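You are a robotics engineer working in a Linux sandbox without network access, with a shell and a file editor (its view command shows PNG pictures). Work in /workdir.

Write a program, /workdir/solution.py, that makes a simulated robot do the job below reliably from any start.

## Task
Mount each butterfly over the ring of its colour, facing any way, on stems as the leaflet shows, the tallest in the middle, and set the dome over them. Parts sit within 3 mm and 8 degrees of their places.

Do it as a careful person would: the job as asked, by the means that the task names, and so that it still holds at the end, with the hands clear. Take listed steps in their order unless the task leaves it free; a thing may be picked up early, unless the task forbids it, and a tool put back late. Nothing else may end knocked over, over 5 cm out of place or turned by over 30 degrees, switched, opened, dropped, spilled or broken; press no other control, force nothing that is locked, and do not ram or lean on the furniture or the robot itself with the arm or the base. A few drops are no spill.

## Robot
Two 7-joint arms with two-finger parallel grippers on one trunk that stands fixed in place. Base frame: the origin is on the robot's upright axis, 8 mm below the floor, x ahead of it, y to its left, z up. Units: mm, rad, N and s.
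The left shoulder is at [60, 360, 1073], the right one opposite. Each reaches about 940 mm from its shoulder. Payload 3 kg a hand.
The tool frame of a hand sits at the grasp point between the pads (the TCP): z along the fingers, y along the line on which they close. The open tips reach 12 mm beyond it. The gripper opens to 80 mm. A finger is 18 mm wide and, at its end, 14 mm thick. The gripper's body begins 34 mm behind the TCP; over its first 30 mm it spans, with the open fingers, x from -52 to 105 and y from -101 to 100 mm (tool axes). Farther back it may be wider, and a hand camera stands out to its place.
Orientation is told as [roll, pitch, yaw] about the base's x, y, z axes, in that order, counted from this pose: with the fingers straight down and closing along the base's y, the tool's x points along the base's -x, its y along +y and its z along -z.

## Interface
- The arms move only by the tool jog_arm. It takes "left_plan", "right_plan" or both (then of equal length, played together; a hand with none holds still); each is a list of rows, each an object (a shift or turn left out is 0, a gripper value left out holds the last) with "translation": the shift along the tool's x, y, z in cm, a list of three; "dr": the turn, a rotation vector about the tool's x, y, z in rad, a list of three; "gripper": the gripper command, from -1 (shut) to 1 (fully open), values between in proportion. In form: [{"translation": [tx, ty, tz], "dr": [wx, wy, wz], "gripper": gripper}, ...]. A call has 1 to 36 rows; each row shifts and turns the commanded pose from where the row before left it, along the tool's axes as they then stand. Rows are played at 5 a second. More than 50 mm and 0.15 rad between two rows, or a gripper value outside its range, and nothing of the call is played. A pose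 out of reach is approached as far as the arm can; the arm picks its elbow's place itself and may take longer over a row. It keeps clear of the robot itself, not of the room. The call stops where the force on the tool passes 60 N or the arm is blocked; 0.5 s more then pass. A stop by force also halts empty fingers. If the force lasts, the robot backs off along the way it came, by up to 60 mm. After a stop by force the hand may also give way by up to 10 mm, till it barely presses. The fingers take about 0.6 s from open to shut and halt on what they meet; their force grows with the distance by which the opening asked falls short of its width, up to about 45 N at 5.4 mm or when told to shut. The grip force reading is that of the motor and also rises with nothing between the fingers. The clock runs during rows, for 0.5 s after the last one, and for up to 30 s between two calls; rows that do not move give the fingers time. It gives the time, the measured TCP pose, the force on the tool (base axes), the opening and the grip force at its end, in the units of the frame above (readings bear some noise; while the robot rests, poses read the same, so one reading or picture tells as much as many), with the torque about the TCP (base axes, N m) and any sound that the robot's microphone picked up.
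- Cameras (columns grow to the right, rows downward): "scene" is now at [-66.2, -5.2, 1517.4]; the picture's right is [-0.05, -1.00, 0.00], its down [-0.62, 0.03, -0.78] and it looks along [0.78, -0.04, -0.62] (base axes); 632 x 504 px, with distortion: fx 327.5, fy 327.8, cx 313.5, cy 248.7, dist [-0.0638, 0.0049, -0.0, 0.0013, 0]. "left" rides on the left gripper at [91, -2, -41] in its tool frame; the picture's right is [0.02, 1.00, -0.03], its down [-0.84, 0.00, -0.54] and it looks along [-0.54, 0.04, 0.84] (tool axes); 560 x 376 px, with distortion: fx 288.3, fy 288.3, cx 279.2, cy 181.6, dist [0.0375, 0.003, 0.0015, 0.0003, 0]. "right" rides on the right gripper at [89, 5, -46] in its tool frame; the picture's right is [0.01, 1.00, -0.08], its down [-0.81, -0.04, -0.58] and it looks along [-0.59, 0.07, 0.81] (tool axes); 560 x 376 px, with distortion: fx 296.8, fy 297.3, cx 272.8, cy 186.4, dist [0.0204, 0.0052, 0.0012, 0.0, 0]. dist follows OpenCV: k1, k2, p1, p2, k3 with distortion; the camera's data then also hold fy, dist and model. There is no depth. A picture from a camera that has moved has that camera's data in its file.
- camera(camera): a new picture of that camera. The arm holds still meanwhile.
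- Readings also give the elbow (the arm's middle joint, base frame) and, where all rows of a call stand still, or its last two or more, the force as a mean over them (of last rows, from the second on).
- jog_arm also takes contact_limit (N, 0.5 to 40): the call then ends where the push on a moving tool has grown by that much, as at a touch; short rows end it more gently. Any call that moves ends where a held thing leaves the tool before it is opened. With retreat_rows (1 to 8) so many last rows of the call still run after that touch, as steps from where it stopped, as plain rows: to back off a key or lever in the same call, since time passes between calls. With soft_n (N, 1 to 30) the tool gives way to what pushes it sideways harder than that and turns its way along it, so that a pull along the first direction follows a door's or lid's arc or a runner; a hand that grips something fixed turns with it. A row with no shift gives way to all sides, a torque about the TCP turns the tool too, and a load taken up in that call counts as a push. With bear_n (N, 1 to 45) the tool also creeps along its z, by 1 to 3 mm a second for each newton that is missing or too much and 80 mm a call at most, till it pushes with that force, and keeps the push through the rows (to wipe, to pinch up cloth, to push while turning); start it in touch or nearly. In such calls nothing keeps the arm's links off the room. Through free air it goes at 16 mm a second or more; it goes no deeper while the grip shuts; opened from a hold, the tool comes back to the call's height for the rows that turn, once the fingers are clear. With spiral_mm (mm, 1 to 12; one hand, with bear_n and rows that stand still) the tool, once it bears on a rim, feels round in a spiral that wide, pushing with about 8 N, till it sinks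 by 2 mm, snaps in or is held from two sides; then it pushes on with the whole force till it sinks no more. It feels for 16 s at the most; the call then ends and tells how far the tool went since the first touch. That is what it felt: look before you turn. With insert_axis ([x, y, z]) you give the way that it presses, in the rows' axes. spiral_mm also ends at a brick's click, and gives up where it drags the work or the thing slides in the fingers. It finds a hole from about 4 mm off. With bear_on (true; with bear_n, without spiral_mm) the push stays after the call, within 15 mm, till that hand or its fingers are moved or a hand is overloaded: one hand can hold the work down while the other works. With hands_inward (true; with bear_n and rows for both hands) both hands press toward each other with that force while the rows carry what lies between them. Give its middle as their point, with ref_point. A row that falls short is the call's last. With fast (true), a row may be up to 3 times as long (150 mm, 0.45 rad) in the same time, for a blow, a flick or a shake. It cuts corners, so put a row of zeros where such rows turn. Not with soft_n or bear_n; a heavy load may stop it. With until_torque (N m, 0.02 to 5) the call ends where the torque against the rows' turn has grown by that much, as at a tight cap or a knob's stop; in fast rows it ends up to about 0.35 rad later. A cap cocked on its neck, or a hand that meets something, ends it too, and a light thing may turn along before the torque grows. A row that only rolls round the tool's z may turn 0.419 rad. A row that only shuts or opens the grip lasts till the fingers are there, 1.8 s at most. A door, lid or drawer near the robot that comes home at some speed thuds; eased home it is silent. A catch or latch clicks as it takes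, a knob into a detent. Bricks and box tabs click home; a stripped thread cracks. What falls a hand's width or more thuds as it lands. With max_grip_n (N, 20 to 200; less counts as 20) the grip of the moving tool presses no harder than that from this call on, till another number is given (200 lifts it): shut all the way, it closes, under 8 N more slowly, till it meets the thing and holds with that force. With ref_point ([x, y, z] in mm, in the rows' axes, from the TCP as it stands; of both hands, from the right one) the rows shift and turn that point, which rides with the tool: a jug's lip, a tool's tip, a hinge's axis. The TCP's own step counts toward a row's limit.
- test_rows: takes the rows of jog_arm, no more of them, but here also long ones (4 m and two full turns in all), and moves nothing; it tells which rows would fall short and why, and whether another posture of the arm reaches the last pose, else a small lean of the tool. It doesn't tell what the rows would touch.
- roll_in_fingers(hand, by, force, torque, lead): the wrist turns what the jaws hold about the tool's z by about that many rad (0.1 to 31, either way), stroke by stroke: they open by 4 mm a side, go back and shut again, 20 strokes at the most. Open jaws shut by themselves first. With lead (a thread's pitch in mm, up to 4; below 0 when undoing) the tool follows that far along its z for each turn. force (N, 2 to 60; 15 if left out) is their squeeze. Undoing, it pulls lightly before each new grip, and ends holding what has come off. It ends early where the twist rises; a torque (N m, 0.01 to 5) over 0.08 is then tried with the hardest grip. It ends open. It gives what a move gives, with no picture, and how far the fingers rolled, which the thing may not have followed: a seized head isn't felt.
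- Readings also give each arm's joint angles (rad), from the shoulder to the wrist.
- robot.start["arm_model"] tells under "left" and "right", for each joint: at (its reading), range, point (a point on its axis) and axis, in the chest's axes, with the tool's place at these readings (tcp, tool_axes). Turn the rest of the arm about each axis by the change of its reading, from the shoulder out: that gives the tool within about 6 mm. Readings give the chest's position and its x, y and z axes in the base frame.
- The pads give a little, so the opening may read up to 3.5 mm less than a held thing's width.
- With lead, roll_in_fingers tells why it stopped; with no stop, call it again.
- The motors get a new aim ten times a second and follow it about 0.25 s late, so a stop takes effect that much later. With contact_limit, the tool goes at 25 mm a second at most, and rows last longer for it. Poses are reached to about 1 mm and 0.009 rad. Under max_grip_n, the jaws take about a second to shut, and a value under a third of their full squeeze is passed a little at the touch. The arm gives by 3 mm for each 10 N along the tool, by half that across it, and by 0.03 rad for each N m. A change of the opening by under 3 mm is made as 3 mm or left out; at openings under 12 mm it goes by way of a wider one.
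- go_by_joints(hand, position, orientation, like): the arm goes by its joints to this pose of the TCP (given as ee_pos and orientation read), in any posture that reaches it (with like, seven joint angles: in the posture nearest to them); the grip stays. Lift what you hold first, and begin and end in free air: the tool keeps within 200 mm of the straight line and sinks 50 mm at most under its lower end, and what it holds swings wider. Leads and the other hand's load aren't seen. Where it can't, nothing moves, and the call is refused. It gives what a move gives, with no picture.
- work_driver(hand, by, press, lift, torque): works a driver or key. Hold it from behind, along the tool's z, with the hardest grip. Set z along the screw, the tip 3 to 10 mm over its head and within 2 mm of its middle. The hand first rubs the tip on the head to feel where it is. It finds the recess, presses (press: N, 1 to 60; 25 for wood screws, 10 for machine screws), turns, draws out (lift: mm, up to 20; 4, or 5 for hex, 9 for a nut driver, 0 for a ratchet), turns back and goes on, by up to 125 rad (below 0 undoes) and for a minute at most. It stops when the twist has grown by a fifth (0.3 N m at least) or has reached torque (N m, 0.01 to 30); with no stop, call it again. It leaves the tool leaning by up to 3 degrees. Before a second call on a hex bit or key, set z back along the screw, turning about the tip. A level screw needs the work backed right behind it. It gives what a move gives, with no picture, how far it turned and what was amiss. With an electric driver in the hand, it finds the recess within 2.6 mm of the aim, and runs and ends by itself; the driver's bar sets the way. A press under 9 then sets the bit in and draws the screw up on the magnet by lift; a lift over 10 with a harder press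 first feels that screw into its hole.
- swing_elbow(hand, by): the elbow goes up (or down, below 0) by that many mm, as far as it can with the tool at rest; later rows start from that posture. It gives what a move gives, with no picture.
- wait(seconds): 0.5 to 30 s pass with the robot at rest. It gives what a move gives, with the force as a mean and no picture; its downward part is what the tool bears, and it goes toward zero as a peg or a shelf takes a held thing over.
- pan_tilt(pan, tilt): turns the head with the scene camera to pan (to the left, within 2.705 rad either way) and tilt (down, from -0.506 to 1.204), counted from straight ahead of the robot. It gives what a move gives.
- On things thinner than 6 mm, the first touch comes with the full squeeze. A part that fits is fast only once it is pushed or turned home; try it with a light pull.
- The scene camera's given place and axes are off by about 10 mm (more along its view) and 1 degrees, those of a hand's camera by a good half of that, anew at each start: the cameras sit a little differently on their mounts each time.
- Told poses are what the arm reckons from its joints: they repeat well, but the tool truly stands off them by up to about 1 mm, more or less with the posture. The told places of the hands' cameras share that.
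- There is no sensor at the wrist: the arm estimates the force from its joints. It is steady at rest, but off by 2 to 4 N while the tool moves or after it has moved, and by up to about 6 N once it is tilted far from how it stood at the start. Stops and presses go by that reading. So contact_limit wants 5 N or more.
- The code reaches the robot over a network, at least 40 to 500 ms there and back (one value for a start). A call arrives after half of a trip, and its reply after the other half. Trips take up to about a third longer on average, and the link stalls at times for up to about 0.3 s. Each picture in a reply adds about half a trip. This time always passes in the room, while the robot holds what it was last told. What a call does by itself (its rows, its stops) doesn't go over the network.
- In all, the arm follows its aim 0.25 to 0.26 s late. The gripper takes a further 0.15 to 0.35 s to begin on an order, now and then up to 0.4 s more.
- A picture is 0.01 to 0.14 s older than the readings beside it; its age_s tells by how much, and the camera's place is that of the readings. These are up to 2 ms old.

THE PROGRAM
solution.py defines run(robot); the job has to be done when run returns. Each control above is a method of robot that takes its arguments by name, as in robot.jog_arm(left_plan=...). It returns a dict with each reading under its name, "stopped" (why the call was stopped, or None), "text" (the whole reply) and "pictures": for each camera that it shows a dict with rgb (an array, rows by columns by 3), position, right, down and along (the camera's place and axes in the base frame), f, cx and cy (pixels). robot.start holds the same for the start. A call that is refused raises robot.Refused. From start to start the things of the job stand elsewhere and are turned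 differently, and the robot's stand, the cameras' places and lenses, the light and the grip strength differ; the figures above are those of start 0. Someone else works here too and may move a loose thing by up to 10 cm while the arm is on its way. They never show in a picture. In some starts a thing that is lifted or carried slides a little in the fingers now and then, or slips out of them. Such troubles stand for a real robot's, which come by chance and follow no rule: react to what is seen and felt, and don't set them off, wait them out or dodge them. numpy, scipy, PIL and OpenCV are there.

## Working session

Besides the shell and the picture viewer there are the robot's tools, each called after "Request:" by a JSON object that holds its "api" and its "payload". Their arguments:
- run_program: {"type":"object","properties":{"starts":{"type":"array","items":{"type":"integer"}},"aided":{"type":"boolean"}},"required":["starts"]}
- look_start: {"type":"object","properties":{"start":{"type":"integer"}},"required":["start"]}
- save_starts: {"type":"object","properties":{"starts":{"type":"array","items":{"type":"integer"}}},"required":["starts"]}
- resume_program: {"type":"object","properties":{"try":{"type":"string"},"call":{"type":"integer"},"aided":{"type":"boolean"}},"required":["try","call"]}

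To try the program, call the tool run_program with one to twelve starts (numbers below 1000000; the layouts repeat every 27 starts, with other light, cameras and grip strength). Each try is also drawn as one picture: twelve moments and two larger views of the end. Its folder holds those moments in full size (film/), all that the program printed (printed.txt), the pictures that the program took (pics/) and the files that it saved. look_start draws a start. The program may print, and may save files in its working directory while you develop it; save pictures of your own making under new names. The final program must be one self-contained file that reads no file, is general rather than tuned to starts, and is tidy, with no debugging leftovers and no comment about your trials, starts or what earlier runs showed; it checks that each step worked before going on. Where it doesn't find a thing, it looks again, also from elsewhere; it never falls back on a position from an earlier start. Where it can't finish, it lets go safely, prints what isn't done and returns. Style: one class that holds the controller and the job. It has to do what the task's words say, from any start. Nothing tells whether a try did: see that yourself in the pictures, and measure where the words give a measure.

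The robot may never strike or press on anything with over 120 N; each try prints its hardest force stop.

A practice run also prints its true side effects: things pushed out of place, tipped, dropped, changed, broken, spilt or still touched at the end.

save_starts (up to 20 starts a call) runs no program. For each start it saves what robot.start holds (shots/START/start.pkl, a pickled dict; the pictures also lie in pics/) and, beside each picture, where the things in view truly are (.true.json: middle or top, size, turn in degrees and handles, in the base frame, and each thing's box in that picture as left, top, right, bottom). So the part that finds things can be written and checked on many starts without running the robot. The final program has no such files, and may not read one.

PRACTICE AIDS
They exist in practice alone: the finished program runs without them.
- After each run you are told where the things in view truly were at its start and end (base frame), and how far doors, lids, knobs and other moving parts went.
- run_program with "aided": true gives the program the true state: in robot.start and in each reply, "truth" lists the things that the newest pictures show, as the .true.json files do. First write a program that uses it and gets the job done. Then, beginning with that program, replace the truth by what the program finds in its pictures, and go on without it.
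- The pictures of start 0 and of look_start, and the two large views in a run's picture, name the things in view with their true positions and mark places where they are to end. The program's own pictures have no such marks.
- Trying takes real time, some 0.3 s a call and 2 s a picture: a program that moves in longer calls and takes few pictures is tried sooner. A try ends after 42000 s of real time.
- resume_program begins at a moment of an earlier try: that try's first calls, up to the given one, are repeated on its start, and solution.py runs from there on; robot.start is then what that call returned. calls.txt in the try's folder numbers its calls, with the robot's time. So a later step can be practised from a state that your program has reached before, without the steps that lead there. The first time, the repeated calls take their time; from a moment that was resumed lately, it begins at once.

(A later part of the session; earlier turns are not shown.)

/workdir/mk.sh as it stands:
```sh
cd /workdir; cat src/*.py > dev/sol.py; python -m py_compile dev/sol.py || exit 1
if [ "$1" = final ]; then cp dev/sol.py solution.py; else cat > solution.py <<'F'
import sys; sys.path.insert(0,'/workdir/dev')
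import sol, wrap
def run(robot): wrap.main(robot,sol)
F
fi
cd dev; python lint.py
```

```bash
cd /workdir && cat src/g_job.py; cat dev/wrap.py dev/off.py; cat solution.py
```

```text
    # ---- The survey ---------------------------------------------------------------------------

    def nearest_hands(self, point):
        return sorted(HANDS, key=lambda hand: norm(point - self.shoulders[hand]))

    def find_plinth(self):
        """Find the plinth from the head, then from the nearer hand; give that hand's view."""
        for hand in sorted(HANDS, key=lambda hand: -abs(self.tool(hand)[1, 3])):
            self.go(hand, frame(PARKED[hand]) @ DOWNWARD)
        for gaze in (None, (0, 0.7), (0.5, 0.7), (-0.5, 0.7)):
            if gaze:
                self.reading = self.robot.pan_tilt(pan=gaze[0], tilt=gaze[1])
            score, pose = match_plinth(self.photograph("scene"), np.arange(300, 1200, 3),
                                       np.arange(-800, 800, 3), np.arange(700, 1001, 25))
            if score < 0.42:
                continue
            self.plinth = SimpleNamespace(kind="plinth", pose=pose)
            x, y, z = middle = pose[:3, 3]
            view = self.look(self.nearest_hands(middle)[0], middle, yaw_of(pose), 0.9, 380, 220)
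            if view:
                score, self.plinth.pose = match_plinth(view, x + around(220, 2), y + around(200, 2),
                                                       z + around(90, 15))
                if score > 0.45 and self.fit(self.plinth, [view], (20, 20, 20, 0, 0, 0.2)) > 0.4:
                    return view
        raise RuntimeError("the plinth is not to be seen")

    def tour(self, hand, stations, views):
        """Add a hand's views from these stations, and calibrate on the marks that they show."""
        marks = [self.plinth] + [part for part in self.parts if part.kind == "butterfly"]
        for y, heading, dip, distance in stations:
            view = self.look(hand, self.on_kit((0, y, 0)), yaw_of(self.plinth.pose) + heading, dip,
                             distance)
            if view and self.align(view, marks):
                self.calibrate(marks, [other for other in views if other.shift.any()] + [view])
            if view:
                views.append(view)
        for view in views:
            self.place_camera(view)

    def missing(self):
        """The kinds of the parts whose places aren't known."""
        kinds = [*STEM_OF_RING.values(), *["butterfly"] * len(RINGS), "dome"]
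        for part in self.parts:
            kinds.remove(part.kind)
        return kinds

    def detect_missing(self, views):
        for fallen, family in product((False, True), (["butterfly"], ["dome"], STEM_LENGTHS)):
            kinds = [kind for kind in self.missing() if kind in family]
            if kinds and (kinds[0], fallen) in SEARCHES:
                self.detect(kinds, views, fallen)
        unnamed = [part for part in self.parts if part.kind == "butterfly" and not part.colour]
        if unnamed:
            names = sorted(set(STEM_OF_RING) - {part.colour for part in self.parts})
            fields = PAINTED["butterfly"][:, :3] - 2 * PAINTED["butterfly"][:, 6:9]
            patches = [transform(part.pose, self.scale * fields) for part in unnamed]
            for part, name in zip(unnamed, self.name_colours(patches, views, names)):
                part.colour = name

    def name_colours(self, patches, views, names):
        """Share out colour names among patches of points, by their hue and saturation."""
        tints = []
        for patch in patches:
            seen = [sample(view.rgb, project(view, patch))
                    for view in self.views_of(patch.mean(0), views, 3)]
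            hue, saturation, _ = colorsys.rgb_to_hsv(*np.nanmedian(np.vstack(seen), axis=0))
            tints.append(saturation * np.exp(2j * np.pi * hue))
        known = [0.7 * np.exp(1j * np.radians(HUES[name])) if name in HUES else 0 for name in names]
        _, chosen = linear_sum_assignment(abs(np.subtract.outer(tints, known)) ** 2)
        return [names[index] for index in chosen]

    def survey(self):
        """Look the whole kit over with both hands, and read the rings' colours."""
        views = [self.find_plinth()]
        self.calibrate([self.plinth], views)
        self.find_leaflet(views)
        for hand in self.nearest_hands(self.plinth.pose[:3, 3]):
            self.tour(hand, STATIONS[hand], views)
            if "butterfly" in self.missing():
                self.detect(["butterfly"] * self.missing().count("butterfly"), views)
        marks = [self.plinth] + self.parts
        self.calibrate(marks, [view for view in views if view.shift.any() or self.align(view, marks)])
        self.find_leaflet(views)
        self.detect_missing(views)
        patches = [self.on_kit(ring + 9.5 * compass(16)) for ring in RINGS]
        return self.name_colours(patches, views, sorted(STEM_OF_RING))

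    def search(self, kind, place):
        """Look for a missing part, first round a place and then all along the tray."""
        for target in [place] + [self.on_kit((20, y, TRAY[4])) for y in (-200, -420, 20, 260)]:
            views = []
            for heading in (0.0, 0.9, -0.9):
                view = self.look(self.nearest_hands(target)[0], target,
                                 yaw_of(self.plinth.pose) + heading, 1.0, 290)
                if view:
                    views.append(view)
                if view and len(views) > 1:
                    wanted = self.missing().count(kind)
                    self.detect_missing(views)
                    if self.missing().count(kind) < wanted:
                        return
        raise RuntimeError(f"a {kind} part is not to be found")

    # ---- Handling parts -----------------------------------------------------------------------

    def close_in(self, move):
        """Measure a part from beside and from above its grasp; stay above it."""
        hand, part = move.hand, move.part
        aside = [raised(move.pick, height) @ frame((0, side, 0))
                 for height, side in product((75, 110), (55, -55, 30, -30))]
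        aside = [tool for tool in aside
                 if np.isfinite(self.effort(hand, tool)) and self.is_free(hand, tool, 12)]
        self.work_with(hand)
        self.travel(hand, (aside + [raised(move.pick, 75)])[0], opening=move.opening)
        views = [self.photograph(hand)]
        grasp = inv(part.pose) @ move.pick
        if self.slide(part, views, lattice(around(6, 1), around(6, 1), [0])) < 0:
            raise RuntimeError(f"the {part.kind} part is no longer where it was")
        hover = raised(part.pose @ grasp, 35)
        self.go(hand, self.overhead(hand, hover, self.tool(hand)[2, 3]), hover, rest=1)
        views.append(self.photograph(hand))
        if self.settle(part, views) < 0.4:
            raise RuntimeError(f"the {part.kind} part doesn't show as it should")
        return part.pose @ grasp

    def take(self, move):
        """Grasp a part, and note how it sits in the fingers."""
        hand, part = move.hand, move.part
        pick = self.close_in(move)
        self.go(hand, pick, stride=12)
        self.play(hand, [], opening=0, rest=1, max_grip_n=45 if part.kind == "dome" else 25)
        if abs(self.reading[hand + "_width"] + 1 - self.scale * GRIPS[part.kind][0]) > 3:
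            self.play(hand, [], opening=move.opening, rest=1)
            raise RuntimeError(f"the fingers didn't close on the {part.kind} part")
        inside = inv(self.tool(hand)) @ pick @ inv(move.grip)
        tilt = np.arctan2(inside[0, 2], inside[2, 2])
        self.held = SimpleNamespace(hand=hand, part=part,
                                    pose=frame(inside[:3, 3] * (1, 0, 1), (0, tilt, 0)))

    def measure_held(self, view):
        """See how the part now sits in the fingers."""
        part, tool = self.held.part, self.tool(self.held.hand)
        part.pose, part.seated = tool @ self.held.pose, False
        pads = tool @ frame(PAD_POINT * UP)
        shifts = np.arange(0, -20, -0.5)[:, None] * UP
        scores = self.likeness([part], [view], shifts)
        if scores.max() > scores[0] + 6:
            part.pose = frame(shifts[scores.argmax()]) @ part.pose
        self.fit(part, [view], (0.2, 0.7, 0.2, 0.005, 0.05 if part.kind == "dome" else 0.004, 0), pads)
        self.held.pose = inv(tool) @ part.pose

    def measure_plinth(self, view):
        """See where the plinth now is; what stands on it goes along."""
        before = self.plinth.pose
        self.slide(self.plinth, [view], lattice(around(5, 1), around(5, 1), [0]))
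        agreed = self.fit(self.plinth, [view], (3, 3, 1.5, 0, 0, 0.004))
        for part in self.parts:
            if part.done:
                part.pose = self.plinth.pose @ inv(before) @ part.pose
        return agreed

    def bring(self, goal, height):
        """The tool pose that has the held part upright at a height over a point."""
        part = self.tool(self.held.hand) @ self.held.pose
        upright = frame(goal + height * UP, np.cross(part[:3, 2], UP)) @ frame(-part[:3, 3]) @ part
        return upright @ inv(self.held.pose)

    def lower(self, goal, depth=1.2):
        """Ease the held part down onto a point; give how far above it the part stops."""
        hand = self.held.hand
        tool = self.tool(hand)
        way = goal - (tool @ self.held.pose)[:3, 3]
        above, end = frame(way * (1, 1, 0)) @ tool, frame(way - depth * UP) @ tool
        self.play(hand, [above] + self.between(hand, above, end, 2.2), contact_limit=7)
        self.check_hold()
        return (self.tool(hand) @ self.held.pose)[2, 3] - goal[2]

    def release(self):
        hand, part = self.held.hand, self.held.part
        part.pose, self.held = self.tool(hand) @ self.held.pose, None
        width, play, _ = GRIPS[part.kind]
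        self.play(hand, [], opening=self.scale * width + play, rest=1)
        self.go(hand, raised(self.tool(hand), 45), stride=15, rest=1)

    def mount(self, move, job):
        """Carry the held part to its seat, put it home, and see that it sits there."""
        hand, part = move.hand, move.part
        heights = (112, 22) if part.kind == "dome" else (62,)
        self.travel(hand, raised(move.place, heights[0]))
        for height in heights:
            if height != heights[0]:
                self.go(hand, self.bring(self.on_kit(job.place), heights[0]),
                        self.bring(self.on_kit(job.place), height), stride=15, rest=1)
            view = self.photograph(hand)
            self.measure_held(view)
            self.measure_plinth(view)
        for offset in [np.zeros(3), *(1.5 * compass(4)), *(3 * compass(8))]:
            goal = self.on_kit(job.place) + offset
            self.go(hand, self.bring(goal, 17), stride=15)
            if self.lower(goal) < 4:
                break
        self.release()
        part.seated = True
        view = self.photograph(hand)
        self.measure_plinth(view)
        part.pose[:3, 3] = self.on_kit(job.place)
        self.slide(part, [view], lattice([0], [0], np.arange(-2, 13)))
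        agreed = self.fit(part, [view], (0.5, 0.5, 3, 0, 0, 0.2 * (part.kind == "butterfly")))
        if agreed < 0.4 or norm(part.pose[:3, 3] - self.on_kit(job.place)) > 4:
            raise RuntimeError(f"the {part.kind} part doesn't sit in its place")
        part.done = job.done = True

    # ---- The job ------------------------------------------------------------------------------

    def list_steps(self, colours):
        """The leaflet's steps, each a list of jobs: far rings first, low butterflies first."""
        stems, butterflies = [], []
        for ring, colour in sorted(zip(RINGS, colours), key=lambda pair: -pair[0][0]):
            kind = STEM_OF_RING[colour]
            stems.append(SimpleNamespace(kind=kind, colour=None, place=ring, done=False,
                                         name=f"{kind} stem in the {colour} ring"))
            butterflies.append(SimpleNamespace(
                kind="butterfly", colour=colour, place=ring + STEM_LENGTHS[kind] * UP, done=False,
                name=f"{colour} butterfly", stem=stems[-1]))
        dome = SimpleNamespace(kind="dome", colour=None, place=-DOME_STEP * UP, done=False,
                               name="dome")
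        by_size = {kind: [job for job in stems if job.kind == kind] for kind in STEM_LENGTHS}
        return [by_size["medium"] + by_size["tall"], by_size["short"],
                *([job for job in butterflies if job.stem.kind == kind] for kind in STEM_LENGTHS),
                [dome]]

    def advance(self, jobs):
        """Do one of these jobs."""
        options = []
        for job in jobs:
            parts = [part for part in self.parts
                     if (part.kind, part.colour, part.done) == (job.kind, job.colour, False)]
            moves = [self.plan(part, part.pose, frame(self.on_kit(job.place))) for part in parts]
            options += [(move, job) for move in moves if move]
            if any(move.cost < 3 for move, _ in options):
                break
        if not options:
            lost = [job.kind for job in jobs if job.kind in self.missing()]
            if not lost:
                raise RuntimeError(f"there is no way to place the {jobs[0].name}")
            return self.search(lost[0], self.on_kit((0, -200, 0)))
        move, job = min(options, key=lambda option: option[0].cost)
        try:
            self.take(move)
            self.mount(move, job)
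        except RuntimeError as trouble:
            print(trouble)
            self.parts = [part for part in self.parts if part is not move.part]
            self.search(job.kind, np.append(self.tool(move.hand)[:2, 3], self.on_kit((0, 0, TRAY[4]))[2]))

    def run(self):
        steps = self.list_steps(self.survey())
        try:
            for step in steps:
                for _ in range(len(step) + 3):
                    if jobs := [job for job in step if not job.done]:
                        self.advance(jobs)
        except RuntimeError as trouble:
            print(trouble)
        self.work_with(None)
        print("Not done:", [job.name for step in steps for job in step if not job.done])


def run(robot):
    DisplayBuilder(robot).run()
"development wrapper: logs calls and traces the controller"
import pickle,time,functools,numpy as np,traceback,sys,os
from scipy.spatial.transform import Rotation as Rot
np.set_printoptions(suppress=True,precision=1,linewidth=190)
class Log:
    def __init__(s,r):
        s._r=r; s.start=r.start; s.Refused=r.Refused; s.f=open('calls.pkl','wb'); pickle.dump(dict(r.start),s.f); s.n=0
    def __getattr__(s,name):
        def call(**k):
            try: rep=getattr(s._r,name)(**k)
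            except s.Refused as e:
                pickle.dump((name,k,str(e)),s.f); s.f.flush(); raise
            s.n+=1; s.last=rep; pickle.dump((name,k,dict(rep)),s.f); s.f.flush(); return rep
        return call
class End(BaseException): pass
def calls(run):
    f=open(f'/workdir/runs/{run}/calls.pkl','rb'); L=[]
    try:
        while 1: L.append(pickle.load(f))
    except (EOFError,pickle.UnpicklingError): return L
class Replay:
    class Refused(Exception): pass
    def __init__(s,run,stop=1e9): s.L=calls(run); s.start=s.L[0]; s.n=0; s.stop=stop
    def __getattr__(s,name):
        def call(**k):
            if s.n+1>=len(s.L) or s.n>=s.stop or s.L[s.n+1][0]!=name: raise End(s.n)
            s.n+=1; s.last=s.L[s.n][2]; return s.last
        return call
def six(T): return np.r_[T[:3,3],np.degrees(Rot.from_matrix(T[:3,:3]).as_rotvec())]
def trace(B,out):
    inv=np.linalg.inv; B.allviews=[]; depth=[0]
    def say(*a): print(f"[{B.robot.n} {B.reading['clock']:.0f}]",*a,file=out,flush=True)
    B.say=say
    def hook(name,pre=None,post=None,quiet=False):
        if not hasattr(B,name): return
        f=getattr(B,name)
        def g(*a,**k):
            c=pre(*a,**k) if pre else None
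            depth[0]+=quiet
            try: r=f(*a,**k)
            except Exception as e:
                if not hasattr(e,'said'): e.said=1; say('!!',name,repr(e))
                raise
            finally: depth[0]-=quiet
            if post: post(r,c,*a,**k)
            return r
        setattr(B,name,g)
    def ph(r,c,cam):
        r.n=B.robot.n; B.allviews.append(r); del B.allviews[:-16]
        T=getattr(B.robot,'last',{}).get('truth') or []
        if isinstance(T,dict): T=T.get('things',[])
        B.truth=T=[t for t in T if 'centre' in t]
        if B.held and T:
            k=B.held.part.kind; mid={'short':6.7,'medium':18.2,'tall':29.7,'butterfly':11.7,'dome':72}[k]*B.scale; P=B.tool(cam)@B.held.pose; p=P[:3,3]+mid*P[:3,2]
            C=[t for t in T if k in t['name'] and 'plinth' not in t['name']]
            if C: t=min(C,key=lambda t:np.linalg.norm(t['centre']-p)); say('  TRUE-est (tool axes)',(t['centre']-p)@B.tool(cam)[:3,:3],'tilt',t.get('tilt'))
    hook('photograph',post=ph)
    hook('fit',lambda t,*a,**k:t.pose,lambda r,c,t,v,*a,**k:depth[0] or say('  fit',t.kind,f'{r:.2f}',[int(B.outline(t,w).count) for w in v],'d',(t.pose-c)[:3,3],six(inv(c)@t.pose)[3:]))
    hook('slide',lambda t,*a,**k:t.pose,lambda r,c,t,*a,**k:depth[0] or say('  slide',t.kind,f'{r:.0f}',(t.pose-c)[:3,3]))
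    hook('choose',quiet=True)
    hook('detect',lambda *a,**k:len(B.parts),lambda r,c,kinds,v,*a,**k:say('detect',len(kinds),kinds[0],len(v),a,' '.join(f"{p.kind[0]}{B.in_kit(p.pose[:3,3]).round().astype(int).tolist()}{'L' if p.pose[2,2]<.9 else ''}:{B.likeness([p],B.views_of(p.pose[:3,3],v))[0]:.0f}" for p in B.parts[c:])),True)
    hook('survey',post=lambda r,c:say('survey',r,B.plinth.pose[:3,3],round(B.scale,3),[np.r_[B.mounts[h][:3],B.mounts[h][3:]*1e3] for h in ('left','right')],'missing',B.missing(),[p.colour for p in B.parts if p.colour]))
    hook('take',lambda m:say('TAKE',m.part.kind,m.part.colour,m.hand,f'cost {m.cost:.1f} tilt',round(np.degrees(np.arctan2(-m.grip[0,2],-m.grip[2,2]))),'yaws',[round(np.degrees(B.coordinates(m.hand,t)[6])) for t in (m.pick,m.place)],B.in_kit(m.part.pose[:3,3])),lambda r,c,m:say('  held w',B.reading[m.hand+'_width'],(B.held.pose-inv(m.grip))[:3,3]))
    hook('measure_held',lambda *a,**k:B.held.pose,lambda r,c,*a,**k:say('  inhand',(B.held.pose-c)[:3,3],six(inv(c)@B.held.pose)[3:],r))
    hook('lower',post=lambda r,c,g,*a,**k:say(f'  lower {r:.1f}',((B.tool(B.held.hand)@B.held.pose)[:3,3]-g)[:2],B.reading[B.held.hand+'_wrist_force']))
    hook('mount',post=lambda r,c,m,j:say('  DONE',j.name,m.part.pose[:3,3]-B.on_kit(j.place)))
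    def pl(r,c,h,poses,*a,**k):
        e=six(inv(poses[-1])@B.tool(h)) if len(poses) else np.zeros(6)
        if not r or np.linalg.norm(e[:3])>5 or np.linalg.norm(e[3:])>2: say('  play',h,e,str(B.reading['stopped'])[:75],B.reading[h+'_width'],B.reading[h+'_wrist_force'],*([] if 'contact_limit' in k else [np.array(B.reading[h+'_joint angles'])]))
    hook('play',post=pl)
    for n in ('close_in','go','search','advance','set_down'): hook(n)
def main(robot,sol):
    t=time.time(); out=open('trace.txt','w'); B=sol.DisplayBuilder(Log(robot)); trace(B,out)
    try: B.run()
    except Exception: traceback.print_exc(file=out); print(traceback.format_exc()[-600:])
    print('real',round(time.time()-t),'calls',B.robot.n); out.close()
def replay(run,stop=1e9,out=None):
    import sol
    B=sol.DisplayBuilder(Replay(run,stop)); trace(B,out or open(os.devnull,'w'))
    try: B.run()
    except End as e: print('replay ended',e)
    return B
"offline helpers"
import glob,pickle,sys,time,types,numpy as np,cv2
src=''.join(open(f).read() for f in sorted(glob.glob('/workdir/src/*.py')))
open('/workdir/dev/sol.py','w').write(src)
from sol import *
import sol
from cam import load,save,tile
from truth import things
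np.set_printoptions(suppress=True,precision=2,linewidth=190)
class Fake:
    def __init__(s,L): s.L=L; s.start=dict(pickle.load(open('/workdir/shots/3/start.pkl','rb'))); s.start.update(L[0]['read'])
    def camera(s,camera): return {'pictures':{camera:s.d}}
def view(B,d):
    B.robot.d=d; B.reading=d['read']; v=B.photograph(d['cam']); v.tag=d.get('tag'); v.read=d['read']; return v
def draw(B,v,ths,sc=2,crop=None,layer=None):
    im=v.rgb if layer is None else np.dstack([np.nan_to_num(v.layers[...,0])*300]*3)
    im=cv2.resize(np.clip(im,0,255).astype(np.uint8),None,fx=sc,fy=sc,interpolation=cv2.INTER_CUBIC)
    P=[]
    for t in ths:
        l=B.outline(t,v)
        for p in l.pixels:
            q=tuple(np.round((p+.5)*sc-.5).astype(int).tolist()); P.append(q); cv2.circle(im,q,1 if sc>2 else 0,(0,255,255),-1)
    if crop and P:
        c=(np.min(P,0)+np.max(P,0))//2; im=cv2.getRectSubPix(im,(crop,crop),(float(c[0])+.5*(1-crop%2),float(c[1])+.5*(1-crop%2)))
    elif crop: im=im[:crop,:crop]*0
    return im
if not hasattr(DisplayBuilder,'tool'):
    def tool(s,h): return frame(s.reading[h+'_ee_pos'],Rotation.from_euler('xyz',s.reading[h+'_orientation']).as_rotvec())@np.diag([-1.,1,-1,1])
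    DisplayBuilder.tool=tool
def setup(s):
    L=load(f'011_start{s}'); B=DisplayBuilder(Fake(L)); Vs=[view(B,d) for d in L]
    sc,P=match_plinth(Vs[0],np.arange(300,1200,3),np.arange(-800,800,3),range(800,901,50))
    x,y,z=P[:3,3]
    sc2,P=match_plinth(Vs[1],x+around(220,2),y+around(200,2),z+around(75,15))
    pl=SimpleNamespace(kind='plinth',pose=P,seated=True); B.plinth=pl
    B.fit(pl,[Vs[1]],(20,20,20,0,0,.2)); used=[Vs[1]]
    for v in Vs[5:7]+Vs[2:5]+Vs[7:]:
        B.place_camera(v)
        if B.align(v,[pl]): used.append(v); B.calibrate([pl],used)
    for v in Vs: B.place_camera(v)
    return B,Vs,used
def restore(s):
    L=load(f'011_start{s}'); B=DisplayBuilder(Fake(L)); B.mounts,B.scale,B.plinth,B.parts,sh=pickle.load(open(f'/tmp/st{s}.pkl','rb'))
    Vs=[view(B,d) for d in L[1:]]
    for v,x in zip(Vs,sh): v.shift=x; B.place_camera(v)
    return B,Vs
import wrap,importlib,os
def again(run,n,mod=None):
    "state after call n of a run (replayed by the version that made it), as the current class"
    m=importlib.import_module(mod or 'sol'+run[:3]); A=m.DisplayBuilder(wrap.Replay(run,n)); wrap.trace(A,open(os.devnull,'w'))
    try: A.run()
    except wrap.End as e:
        if e.args[0]!=n: print('diverged at',e)
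    B=DisplayBuilder(A.robot); B.__dict__.update({k:v for k,v in A.__dict__.items() if not isinstance(v,types.FunctionType)}); return B
import sys; sys.path.insert(0,'/workdir/dev')
import sol, wrap
def run(robot): wrap.main(robot,sol)
```

```bash
cd /workdir && sh mk.sh; cp dev/sol.py dev/sol014.py; cat dev/ed.py; cat dev/truth.py; cat dev/t13.py
```

```text
1110 lines; long: [56, 407, 593, 921, 988, 1093]
def sub(f,a,b):
    f='/workdir/src/'+f
    s=open(f).read(); assert s.count(a)==1,(f,a[:80],s.count(a)); open(f,'w').write(s.replace(a,b))
import json,glob,numpy as np
def things(s):
    T={}
    for f in glob.glob(f'/workdir/shots/{s}/pics/*.true.json'):
        for t in json.load(open(f))['things']:
            if 'size' in t: T[(t['name'],tuple(t['centre']))]=t
    return list(T.values())
if __name__=='__main__':
    np.set_printoptions(suppress=True,precision=2,linewidth=170)
    D={};rel=[]
    for s in range(1,28):
        T=things(s); g=lambda n:[t for t in T if n in t['name']]
        dm=g('dome')[0]; sc=(dm['size'][0]+dm['size'][2])/(169.2+143.9)
        if g('plinth'): sc=(g('plinth')[0]['size'][0]+dm['size'][0]+dm['size'][2])/(188+169.2+143.9)
        for t in T: D.setdefault(t['name'],[]).append(np.array(t['size'])/sc)
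        if not g('plinth'): continue
        P=g('plinth')[0]; top=P['foot_top_z'][1]; foot=P['foot_top_z'][0]
        D.setdefault('flyfoot-mat',[]).append([(g('enamel')[0]['foot_top_z'][0]-foot)/sc])
        a=np.radians(P['yaw']+90); R=np.array([[np.cos(a),-np.sin(a)],[np.sin(a),np.cos(a)]])
        f=lambda t:(np.array(t['centre'][:2])-P['centre'][:2])@R/sc
        print(s,round(sc,3),round(np.degrees(a)),'dome',f(dm).round().astype(int),' '.join(f"{t['name'][0]}({f(t)[0]:.0f},{f(t)[1]:.0f},{t['foot_top_z'][0]-foot:.0f})" for t in g('stem')))
        B=np.array(sorted([f(t).tolist() for t in g('enamel')],key=lambda x:x[1]))
        if len(B)==7: rel.append(B)
    for k,v in D.items(): print(k,np.mean(v,0),np.std(v,0))
    print(np.mean(rel,0).T,np.std(rel,0).T)
    for s in (15,42,69,23,50,77):
        print([t for t in things(s) if t['tilt']==90])
from off import *
PEG=np.array([(-69,-385),(5,-346),(-69,-306),(5,-267),(-69,-227),(5,-188),(-69,-149)])
def world(s):
    T=things(s); B=DisplayBuilder(Fake([{'read':{}}])); g=lambda n:[t for t in T if n in t['name']]
    F=np.array(sorted([t['centre'][:2] for t in g('enamel')],key=lambda x:x[1]))
    a=PEG@[1,1j]; b=F@[1,1j]; k=np.vdot(a-a.mean(),b-b.mean())/np.vdot(a-a.mean(),a-a.mean()); o=b.mean()-k*a.mean()
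    B.scale=sc=abs(k); z=g('enamel')[0]['foot_top_z'][0]+15.3*sc
    B.plinth=SimpleNamespace(kind='plinth',pose=frame((o.real,o.imag,z),np.angle(k)*UP))
    B.leaflet=leaflet_balls(B.on_kit((140,-250,-34.5)),B.on_kit((140,170,-34.5)))
    for t in T:
        n=t['name'].split()[0]; p=(*t['centre'][:2],t['foot_top_z'][0])
        if n in STEM_LENGTHS and t['tilt']<45: B.parts.append(SimpleNamespace(kind=n,pose=raised(frame(p),12*sc)))
        if n=='enamel': B.parts.append(SimpleNamespace(kind='butterfly',pose=frame(p,np.radians(t['yaw'])*UP)))
        if n=='display': B.parts.append(SimpleNamespace(kind='dome',pose=frame(np.array(t['centre'])-72*sc*UP)))
    return B
if __name__=='__main__':
  for s in range(1,28):
    try: B=world(s)
    except Exception as e: print(s,'skip');continue
    t0=time.time(); o=''
    for kind,rings,h in (('medium',(1,3,5),0),('tall',(0,),0),('short',(6,2,4),0),('butterfly',(6,2,4),16),('butterfly',(1,3,5),39),('butterfly',(0,),62),('dome',(0,),-8)):
        for r in rings:
            goal=frame(B.on_kit(RINGS[r]+h*UP)); C=[p for p in B.parts if p.kind==kind and not hasattr(p,'done')]
            if kind=='butterfly': C=C[:1]
            if not C: continue
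            P=[q for q in (B.plan(p,p.pose,goal) for p in C) if q]
            if P:
                q=min(P,key=lambda q:q.cost); p=q.part; B.working=q.hand; o+=f" {kind[0]}{q.hand[0].upper()}{q.cost:.0f}/{np.degrees(np.arctan2(-q.grip[0,2],-q.grip[2,2])):.0f}"
            else: p=C[0]; o+=f" {kind[0]}XXX"
            p.pose=goal; p.done=1
    print(s,B.plinth.pose[:2,3].round(),o.replace('/0','').replace('/-0',''),round(time.time()-t0))
```

Request:
{"api": "run_program", "payload": {"starts": [3,7,8], "aided": true}}

```text
start 3: the program ran to its end; ended at 375 s after 165 calls; force stops 0; side effects: none; picture: runs/014_start3/film.png
truly, at the start (base frame, mm): tall brass stem middle [799.0, -265.0, 876.0], turned -97.0 degrees; enamel butterfly middle [653.0, -208.0, 851.0], turned -102.0 degrees; medium brass stem middle [784.0, -393.0, 864.0], turned 83.0 degrees; enamel butterfly middle [733.0, -177.0, 851.0], turned -84.0 degrees; short brass stem middle [640.0, 143.0, 838.0], turned 136.0 degrees; enamel butterfly middle [663.0, -128.0, 851.0], turned -105.0 degrees; medium brass stem middle [769.0, -157.0, 862.0], turned -179.0 degrees; enamel butterfly middle [634.0, -368.0, 851.0], turned -93.0 degrees; short brass stem middle [732.0, -401.0, 850.0], turned -6.0 degrees; enamel butterfly middle [714.0, -337.0, 851.0], turned -112.0 degrees; medium brass stem middle [794.0, -308.0, 864.0], turned -65.0 degrees; enamel butterfly middle [644.0, -288.0, 851.0], turned -84.0 degrees; short brass stem middle [781.0, -208.0, 850.0], turned -152.0 degrees; enamel butterfly middle [724.0, -257.0, 851.0], turned -87.0 degrees; display dome middle [756.0, 275.0, 905.0], turned -158.0 degrees; butterfly plinth middle [751.0, 15.0, 843.0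], turned -97.0 degrees
truly, at the end (base frame, mm): tall brass stem middle [751.0, 15.0, 884.0], turned -76.0 degrees; enamel butterfly middle [653.0, -208.0, 851.0], turned -102.0 degrees; medium brass stem middle [798.0, 35.0, 872.0], turned 113.0 degrees; enamel butterfly middle [733.0, -177.0, 851.0], turned -84.0 degrees; short brass stem middle [640.0, 143.0, 838.0], turned 136.0 degrees; enamel butterfly middle [663.0, -128.0, 851.0], turned -105.0 degrees; medium brass stem middle [709.0, 46.0, 872.0], turned 161.0 degrees; enamel butterfly middle [634.0, -368.0, 851.0], turned -93.0 degrees; short brass stem middle [704.0, -5.0, 860.0], turned -16.0 degrees; enamel butterfly middle [714.0, -337.0, 851.0], turned -112.0 degrees; medium brass stem middle [745.0, -36.0, 872.0], turned -75.0 degrees; enamel butterfly middle [644.0, -288.0, 851.0], turned -84.0 degrees; enamel butterfly middle [724.0, -257.0, 851.0], turned -87.0 degrees; display dome middle [756.0, 275.0, 905.0], turned -158.0 degrees
truly, parts that move: curling wand switch turns from 0 (shut) to 50 (open) degrees: -0 at the start, -0 to -0 on the way, -0 at the end; roller drawer slides from 0 (shut) to 240 (open) mm: 0 at the start, 0 to 0 on the way, 0 at the end
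the short part is no longer where it was
there is no way to place the short stem in the yellow ring
Not done: ['short stem in the yellow ring', 'yellow butterfly', 'white butterfly', 'orange butterfly', 'green butterfly', 'red butterfly', 'purple butterfly', 'blue butterfly', 'dome']
real 405 calls 165

start 7: the program ran to its end; ended at 373 s after 229 calls; force stops 0; side effects: none; picture: runs/014_start7/film.png
truly, at the start (base frame, mm): tall brass stem middle [788.0, 139.0, 865.0], turned -128.0 degrees; enamel butterfly middle [647.0, 200.0, 844.0], turned -82.0 degrees; medium brass stem middle [788.0, 328.0, 854.0], turned -164.0 degrees; enamel butterfly middle [709.0, 252.0, 844.0], turned -64.0 degrees; short brass stem middle [852.0, 13.0, 832.0], turned 35.0 degrees; enamel butterfly middle [631.0, 274.0, 844.0], turned -85.0 degrees; medium brass stem middle [796.0, 194.0, 856.0], turned 138.0 degrees; enamel butterfly middle [726.0, 178.0, 844.0], turned -67.0 degrees; short brass stem middle [822.0, 74.0, 845.0], turned 162.0 degrees; enamel butterfly middle [664.0, 125.0, 844.0], turned -71.0 degrees; medium brass stem middle [762.0, 223.0, 854.0], turned -161.0 degrees; enamel butterfly middle [681.0, 51.0, 844.0], turned -74.0 degrees; short brass stem middle [546.0, 414.0, 832.0], turned 172.0 degrees; enamel butterfly middle [742.0, 103.0, 844.0], turned -91.0 degrees; display dome middle [595.0, 704.0, 895.0], turned 135.0 degrees; butterfly plinth middle [665.0, 430.0, 836.0], turned -77.0 degrees
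truly, at the end (base frame, mm): tall brass stem middle [665.0, 430.0, 875.0], turned -98.0 degrees; enamel butterfly middle [666.0, 430.0, 918.0], turned 20.0 degrees; medium brass stem middle [676.0, 382.0, 864.0], turned -163.0 degrees; enamel butterfly middle [676.0, 382.0, 896.0], turned -11.0 degrees; enamel butterfly middle [712.0, 415.0, 874.0], turned -20.0 degrees; medium brass stem middle [619.0, 444.0, 864.0], turned 108.0 degrees; enamel butterfly middle [701.0, 462.0, 896.0], turned 30.0 degrees; enamel butterfly middle [655.0, 477.0, 874.0], turned 40.0 degrees; medium brass stem middle [701.0, 462.0, 864.0], turned -140.0 degrees; enamel butterfly middle [619.0, 445.0, 896.0], turned 0.0 degrees; short brass stem middle [630.0, 397.0, 852.0], turned 62.0 degrees; enamel butterfly middle [630.0, 398.0, 874.0], turned 40.0 degrees; display dome middle [664.0, 430.0, 908.0], turned 114.0 degrees
truly, parts that move: curling wand switch turns from 0 (shut) to 50 (open) degrees: -0 at the start, -0 to -0 on the way, -0 at the end; roller drawer slides from 0 (shut) to 240 (open) mm: 0 at the start, 0 to 0 on the way, 0 at the end
Not done: []
real 492 calls 229

start 8: the program ran to its end; ended at 522 s after 294 calls; force stops 0; side effects: none; picture: runs/014_start8/film.png
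truly, at the start (base frame, mm): tall brass stem middle [738.0, -159.0, 869.0], turned -93.0 degrees; enamel butterfly middle [663.0, -156.0, 844.0], turned -83.0 degrees; medium brass stem middle [709.0, -279.0, 855.0], turned -82.0 degrees; enamel butterfly middle [589.0, -111.0, 844.0], turned -98.0 degrees; short brass stem middle [532.0, -209.0, 832.0], turned 96.0 degrees; enamel butterfly middle [594.0, -31.0, 844.0], turned -101.0 degrees; medium brass stem middle [741.0, -116.0, 857.0], turned -93.0 degrees; enamel butterfly middle [667.0, -76.0, 844.0], turned -80.0 degrees; short brass stem middle [547.0, -172.0, 843.0], turned -176.0 degrees; enamel butterfly middle [658.0, -236.0, 844.0], turned -108.0 degrees; medium brass stem middle [736.0, -202.0, 857.0], turned -93.0 degrees; enamel butterfly middle [581.0, -272.0, 844.0], turned -90.0 degrees; short brass stem middle [687.0, -299.0, 843.0], turned -158.0 degrees; enamel butterfly middle [585.0, -192.0, 844.0], turned -86.0 degrees; display dome middle [648.0, 407.0, 898.0], turned -83.0 degrees; rose face cloth middle [643.0, -550.0, 815.0], its own corners [[746.0, -691.0, 815.0], [784.0, -455.0, 815.0], [546.0, -414.0, 815.0], [507.0, -650.0, 815.0]], 100% lying open
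truly, at the end (base frame, mm): tall brass stem middle [673.0, 117.0, 877.0], turned -78.0 degrees; enamel butterfly middle [663.0, -156.0, 844.0], turned -83.0 degrees; medium brass stem middle [670.0, 66.0, 865.0], turned -62.0 degrees; enamel butterfly middle [671.0, 66.0, 899.0], turned -30.0 degrees; short brass stem middle [716.0, 89.0, 853.0], turned -175.0 degrees; enamel butterfly middle [717.0, 89.0, 876.0], turned -30.0 degrees; medium brass stem middle [631.0, 145.0, 865.0], turned -53.0 degrees; enamel butterfly middle [719.0, 140.0, 899.0], turned 21.0 degrees; enamel butterfly middle [675.0, 168.0, 876.0], turned 90.0 degrees; medium brass stem middle [719.0, 141.0, 865.0], turned -93.0 degrees; enamel butterfly middle [631.0, 145.0, 899.0], turned -160.0 degrees; enamel butterfly middle [585.0, -192.0, 844.0], turned -86.0 degrees; display dome middle [648.0, 407.0, 898.0], turned -83.0 degrees
truly, parts that move: curling wand switch turns from 0 (shut) to 50 (open) degrees: -0 at the start, -0 to -0 on the way, -0 at the end; roller drawer slides from 0 (shut) to 240 (open) mm: 0 at the start, 0 to 0 on the way, 0 at the end
the butterfly part doesn't sit in its place
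the butterfly part doesn't sit in its place
the butterfly part doesn't sit in its place
the butterfly part doesn't sit in its place
the butterfly part doesn't sit in its place
the butterfly part doesn't sit in its place
a butterfly part is not to be found
Not done: ['white butterfly', 'orange butterfly', 'purple butterfly', 'blue butterfly', 'dome']
real 619 calls 294
```

```bash
cd /workdir && cut -c1-170 runs/014_start7/trace.txt | grep -v "slide" | sed -n '1,200p' | awk 'NR<22 || NR>75' | head -130
```

```text
[5 11]   fit plinth 0.97 [286] d [-0.1 -0.8 -1.5] [ 0.  0. -2.]
[15 28] detect 7 butterfly 6 () b[4, -187, -14]:152 b[-69, -148, -14]:146 b[-69, -226, -14]:127 b[4, -264, -13]:92
[26 49] detect 3 butterfly 11 () b[-69, -305, -14]:240 b[5, -344, -14]:220 b[-69, -383, -14]:128
[26 49] detect 1 dome 11 (False,) d[-9, 291, -20]:307
[26 49] detect 7 tall 11 (False,) t[58, -319, -10]:235 m[100, -130, -10]:182 m[78, -265, -8]:171 m[52, -228, -9]:155 s[78, -391, -8]:133 s[94, -460, -21]:128
[26 49] detect 1 short 11 (True,) 
[26 49] survey ['blue', 'green', 'white', 'purple', 'orange', 'red', 'yellow'] [665.1 429.5 847.7] 0.974 [array([ -3. ,  -2. ,   1.1, -13.8,  -6.2,   5.8]), array([ 1. , 
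[26 49] TAKE medium None left cost 0.3 tilt 0 yaws [-10, 10] [  51.8 -228.4   -9.3]
[31 65]   fit medium 0.77 [71, 83] d [ 0.2 -0.3 -1. ] [0. 0. 0.]
[33 68]   held w 10.4 [0.1 0.  0.4]
[35 71]   TRUE-est (tool axes) [0.6 0.4 0.9] tilt 1
[35 71]   fit medium 0.70 [39] d [0.2 0.5 0.2] [ 0.1 -0.1  0. ]
[35 71]   inhand [-0.3  0.5 -0.2] [ 0.1 -0.1  0. ] None
[35 71]   fit plinth 0.97 [229] d [ 0.2 -0.1 -0.2] [ 0.  0. -0.]
[37 75]   lower -0.5 [ 0.4 -0.5] [1.3, 0.0, 2.5]
[40 78]   fit plinth 0.97 [217] d [-0.   0.   0.1] [ 0.  0. -0.]
[40 78]   fit medium 0.62 [73] d [ 0.1 -0.4 -0.3] [ 0. -0. -0.]
[40 78]   DONE medium stem in the green ring [ 0.1 -0.4 -2.3]
[40 78] TAKE medium None left cost 0.0 tilt 0 yaws [0, 0] [ 100.2 -129.6  -10.1]
[44 82]   fit medium 0.76 [84, 84] d [-0.6  0.2  0.6] [0. 0. 0.]
[46 85]   held w 10.4 [-0.   0.   0.2]
[109 183] TAKE short None left cost 1.1 tilt 20 yaws [-10, -120] [-123.5   12.1  -22. ]
[113 190]   fit short 0.57 [54, 55] d [-0.8  1.   2.2] [0. 0. 0.]
[115 193]   held w 10.1 [-0.1  0.   0.6]
[117 198]   TRUE-est (tool axes) [-1.6 -0.5  2.6] tilt 0
[117 198]   fit short 0.57 [18] d [-0.  -0.4  0.2] [-0.  -0.2  0. ]
[117 198]   inhand [-0.3  0.2 -0.3] [-0.  -0.2  0. ] None
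[117 198]   fit plinth 0.97 [236] d [ 0.7 -0.1  0.1] [ 0.  0. -0.]
[119 202]   play left [ 0.9  0.  -2.1  0.1 -0.1  0. ] stopped in row 10 (left hand): the force on the tool changed by as much as  10.1 [-0.5, 0.3, -0.3]
[119 202]   lower 1.1 [0.1 0.1] [-0.5, 0.3, -0.3]
[122 205]   fit plinth 0.97 [216] d [-0.2 -0.1 -0. ] [ 0.  0. -0.]
[122 205]   fit short 0.45 [46] d [-0.  -0.1 -0.2] [-0. -0. -0.]
[122 205]   DONE short stem in the orange ring [-0.  -0.1  1.8]
[122 205] TAKE butterfly yellow left cost 0.3 tilt 0 yaws [-85, -20] [ -68.9 -147.8  -13.9]
[126 210]   fit butterfly 0.97 [82, 82] d [ 0.4 -0.1  0.2] [ 0.   0.  -0.1]
[128 213]   held w 31.0 [-0.  -0.  -0.2]
[130 216]   TRUE-est (tool axes) [0.5 0.6 2.2] tilt 0
[130 216]   fit butterfly 0.88 [48] d [-0.1  0.4 -0.3] [0.1 0.3 0. ]
[130 216]   inhand [0.2 0.3 0.3] [0.1 0.3 0. ] None
[130 216]   fit plinth 0.97 [169] d [ 0.  -0.4 -0.3] [ 0.  0. -0.]
[132 220]   lower 1.1 [0.1 0.6] [-1.5, -1.3, 3.4]
[135 224]   fit plinth 0.97 [150] d [0.3 0.  0.3] [0. 0. 0.]
[135 224]   fit butterfly 0.94 [82] d [-0.1  0.4  0.1] [-0.  -0.  -0.1]
[135 224]   DONE yellow butterfly [-0.1  0.4  1.1]
[135 224] TAKE butterfly white left cost 0.5 tilt 10 yaws [-71, 40] [ -69.1 -305.2  -13.8]
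[139 229]   fit butterfly 0.95 [82, 82] d [ 0.3 -0.3  0.1] [ 0.   0.  -0.2]
[141 232]   held w 31.0 [-0.2  0.   0.3]
[143 237]   TRUE-est (tool axes) [-0.6  0.2  1.2] tilt 0
[143 237]   fit butterfly 0.84 [45] d [-0.   0.3  0.3] [ 0.3  0.3 -0.1]
[143 237]   inhand [-0.1  0.2 -0.3] [ 0.3  0.3 -0.1] None
[143 237]   fit plinth 0.98 [222] d [-0.1 -0.2 -0.1] [ 0.  0. -0.]
[145 241]   lower 0.8 [ 0.4 -0.1] [1.1, -0.6, 3.5]
[148 244]   fit plinth 0.97 [201] d [-0.   0.3  0.1] [ 0.  0. -0.]
[148 244]   fit butterfly 0.94 [82] d [ 0.3 -0.4  0.6] [-0.   0.   0.1]
[148 244]   DONE white butterfly [ 0.3 -0.4  1.6]
[148 244] TAKE butterfly orange left cost 0.4 tilt 0 yaws [-92, 40] [   4.9 -344.5  -14. ]
[152 251]   fit butterfly 0.95 [82, 82] d [ 0.4 -0.3  0.3] [ 0.  0. -0.]
[154 254]   held w 31.0 [-0.4 -0.  -0.4]
[156 259]   TRUE-est (tool axes) [0.  0.4 2.3] tilt 0
[156 259]   fit butterfly 0.86 [47] d [-0.3  0.2 -0.1] [ 0.3  0.3 -0. ]
[156 259]   inhand [0.1 0.3 0.1] [ 0.3  0.3 -0. ] None
[156 259]   fit plinth 0.97 [199] d [ 0.   0.  -0.1] [ 0.  0. -0.]
[158 263]   lower 0.9 [0.5 0.3] [-0.5, 0.8, 3.9]
[161 266]   fit plinth 0.96 [170] d [ 0.  -0.1  0.1] [ 0.  0. -0.]
[161 266]   fit butterfly 0.91 [82] d [-0.1 -0.1  0.8] [ 0.  -0.  -0.2]
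[161 266]   DONE orange butterfly [-0.1 -0.1  1.8]
[161 266] TAKE butterfly green left cost 0.3 tilt 5 yaws [-67, 30] [   4.9 -266.1  -13.8]
[165 273]   fit butterfly 0.97 [82, 82] d [ 0.2 -0.2  0.2] [ 0.   0.  -0.2]
[167 276]   held w 31.0 [ 0.2  0.  -0. ]
[169 280]   TRUE-est (tool axes) [0.3 0.5 1.6] tilt 0
[169 280]   fit butterfly 0.83 [47] d [-0.2  0.1 -0.1] [ 0.1  0.3 -0. ]
[169 280]   inhand [0.1 0.2 0.1] [ 0.1  0.3 -0. ] None
[169 280]   fit plinth 0.97 [141] d [-0.2 -0.2  0. ] [0.  0.  0.1]
[171 284]   lower 0.7 [0.5 0. ] [-0.2, -0.4, 4.6]
[174 288]   fit plinth 0.96 [131] d [ 0.3  0.  -0.1] [0. 0. 0.]
[174 288]   fit butterfly 0.94 [82] d [-0.2 -0.5  0.3] [0.  0.  0.1]
[174 288]   DONE green butterfly [-0.2 -0.5  1.3]
[174 288] TAKE butterfly red left cost 0.3 tilt 5 yaws [-64, -10] [   4.3 -187.7  -13.8]
[178 294]   fit butterfly 0.95 [82, 82] d [0.3 0.4 0.9] [ 0.   0.  -0.4]
[180 297]   held w 30.7 [-0.8  0.   0.7]
[182 300]   TRUE-est (tool axes) [-0.8  0.   2.8] tilt 0
[182 300]   fit butterfly 0.85 [48] d [-0.3  0.4 -0.4] [ 0.1  0.3 -0. ]
[182 300]   inhand [0.3 0.3 0.4] [ 0.1  0.3 -0. ] None
[182 300]   fit plinth 0.97 [169] d [0.  0.2 0. ] [ 0.  0. -0.]
[184 304]   lower 1.2 [ 0.5 -0. ] [-0.8, -1.2, 4.1]
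[187 308]   fit plinth 0.97 [156] d [0.2 0.  0.2] [ 0.  0. -0.]
[187 308]   fit butterfly 0.94 [82] d [ 0.4 -0.1  0.2] [ 0.  -0.  -0.4]
[187 308]   DONE red butterfly [ 0.4 -0.1  1.2]
[187 308] TAKE butterfly purple left cost 0.5 tilt -5 yaws [-75, 0] [ -69.2 -383.4  -14.1]
[191 313]   fit butterfly 0.84 [82, 82] d [ 0.3 -0.7 -0.2] [ 0.  0. -0.]
[193 316]   held w 31.0 [ 1.2  0.  -0.3]
[195 320]   TRUE-est (tool axes) [ 0.9 -0.1  1. ] tilt 0
[195 320]   fit butterfly 0.75 [50] d [0.  0.2 0.2] [0.2 0.3 0. ]
[195 320]   inhand [-0.   0.2 -0.2] [0.2 0.3 0. ] None
[195 320]   fit plinth 0.96 [181] d [-0.  -0.3 -0.2] [ 0.  0. -0.]
[197 324]   lower 0.7 [0.2 1.2] [-1.0, -0.6, 4.5]
[200 328]   fit plinth 0.96 [132] d [ 0.2 -0.1 -0.2] [0. 0. 0.]
[200 328]   fit butterfly 0.92 [82] d [-0.5  0.6  0.2] [ 0.  -0.  -0.2]
[200 328]   DONE purple butterfly [-0.5  0.6  1.2]
[200 328] TAKE butterfly blue left cost 0.4 tilt 5 yaws [-82, 20] [ -69.4 -226.4  -13.6]
[204 334]   fit butterfly 0.96 [82, 82] d [ 0.1 -0.4  0.3] [ 0.   0.  -0.1]
[206 337]   held w 31.0 [ 0.4 -0.   0. ]
[208 341]   TRUE-est (tool axes) [0.2 0.6 1.9] tilt 0
[208 341]   fit butterfly 0.86 [47] d [-0.3  0.1 -0.2] [ 0.1  0.3 -0. ]
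[208 341]   inhand [0.2 0.2 0.2] [ 0.1  0.3 -0. ] None
[208 341]   fit plinth 0.96 [153] d [0.4 0.3 0.1] [ 0.  0. -0.]
[210 346]   play left [-0.3 -0.1 -2.1 -0.   0.   0. ] stopped in row 10 (left hand): the force on the tool changed by as much as  31.0 [1.5, 0.0, 0.8]
[210 346]   lower 0.9 [0.4 0.1] [1.5, 0.0, 0.8]
[213 349]   fit plinth 0.96 [130] d [0.2 0.1 0.1] [ 0.   0.  -0.1]
[213 349]   fit butterfly 0.91 [82] d [0.2 0.1 0.1] [-0.   0.   0.1]
[213 349]   DONE blue butterfly [0.2 0.1 1.1]
[213 349] TAKE dome None left cost 0.0 tilt 0 yaws [30, 10] [-10.7 290.5 -20.2]
[217 354]   fit dome 0.64 [199, 195] d [-0.1  0.6 -0.7] [0.  0.6 0. ]
[219 357]   held w 23.8 [-0.6  0.   0.1]
[221 360]   TRUE-est (tool axes) [0.2 0.4 2.1] tilt 0
[221 360]   fit dome 0.75 [150] d [-0.1  0.   0.1] [-0.1 -0.   0. ]
[221 360]   inhand [ 0.1  0.  -0.1] [-0.1 -0.   0. ] None
[221 360]   fit plinth 0.90 [103] d [-0.3 -0.2  0.7] [ 0.  0. -0.]
[223 363]   TRUE-est (tool axes) [0.9 0.4 2. ] tilt 0
[223 363]   fit dome 0.65 [114] d [-0.2 -0.4 -0.2] [ 0.2  0.1 -0. ]
[223 363]   inhand [ 0.2 -0.4  0.2] [ 0.2  0.1 -0. ] None
[223 363]   fit plinth 0.93 [134] d [ 0.2 -0.1 -0.7] [0.  0.  0.1]
[225 367]   lower -0.6 [0.4 0.2] [0.3, -1.0, -0.2]
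[228 370]   fit plinth 0.94 [127] d [ 0.   0.2 -0. ] [0. 0. 0.]
[228 370]   fit dome 0.57 [100] d [-0.5  0.7 -1.7] [0. 0. 0.]
[228 370]   DONE dome [-0.5  0.7 -1.7]
```

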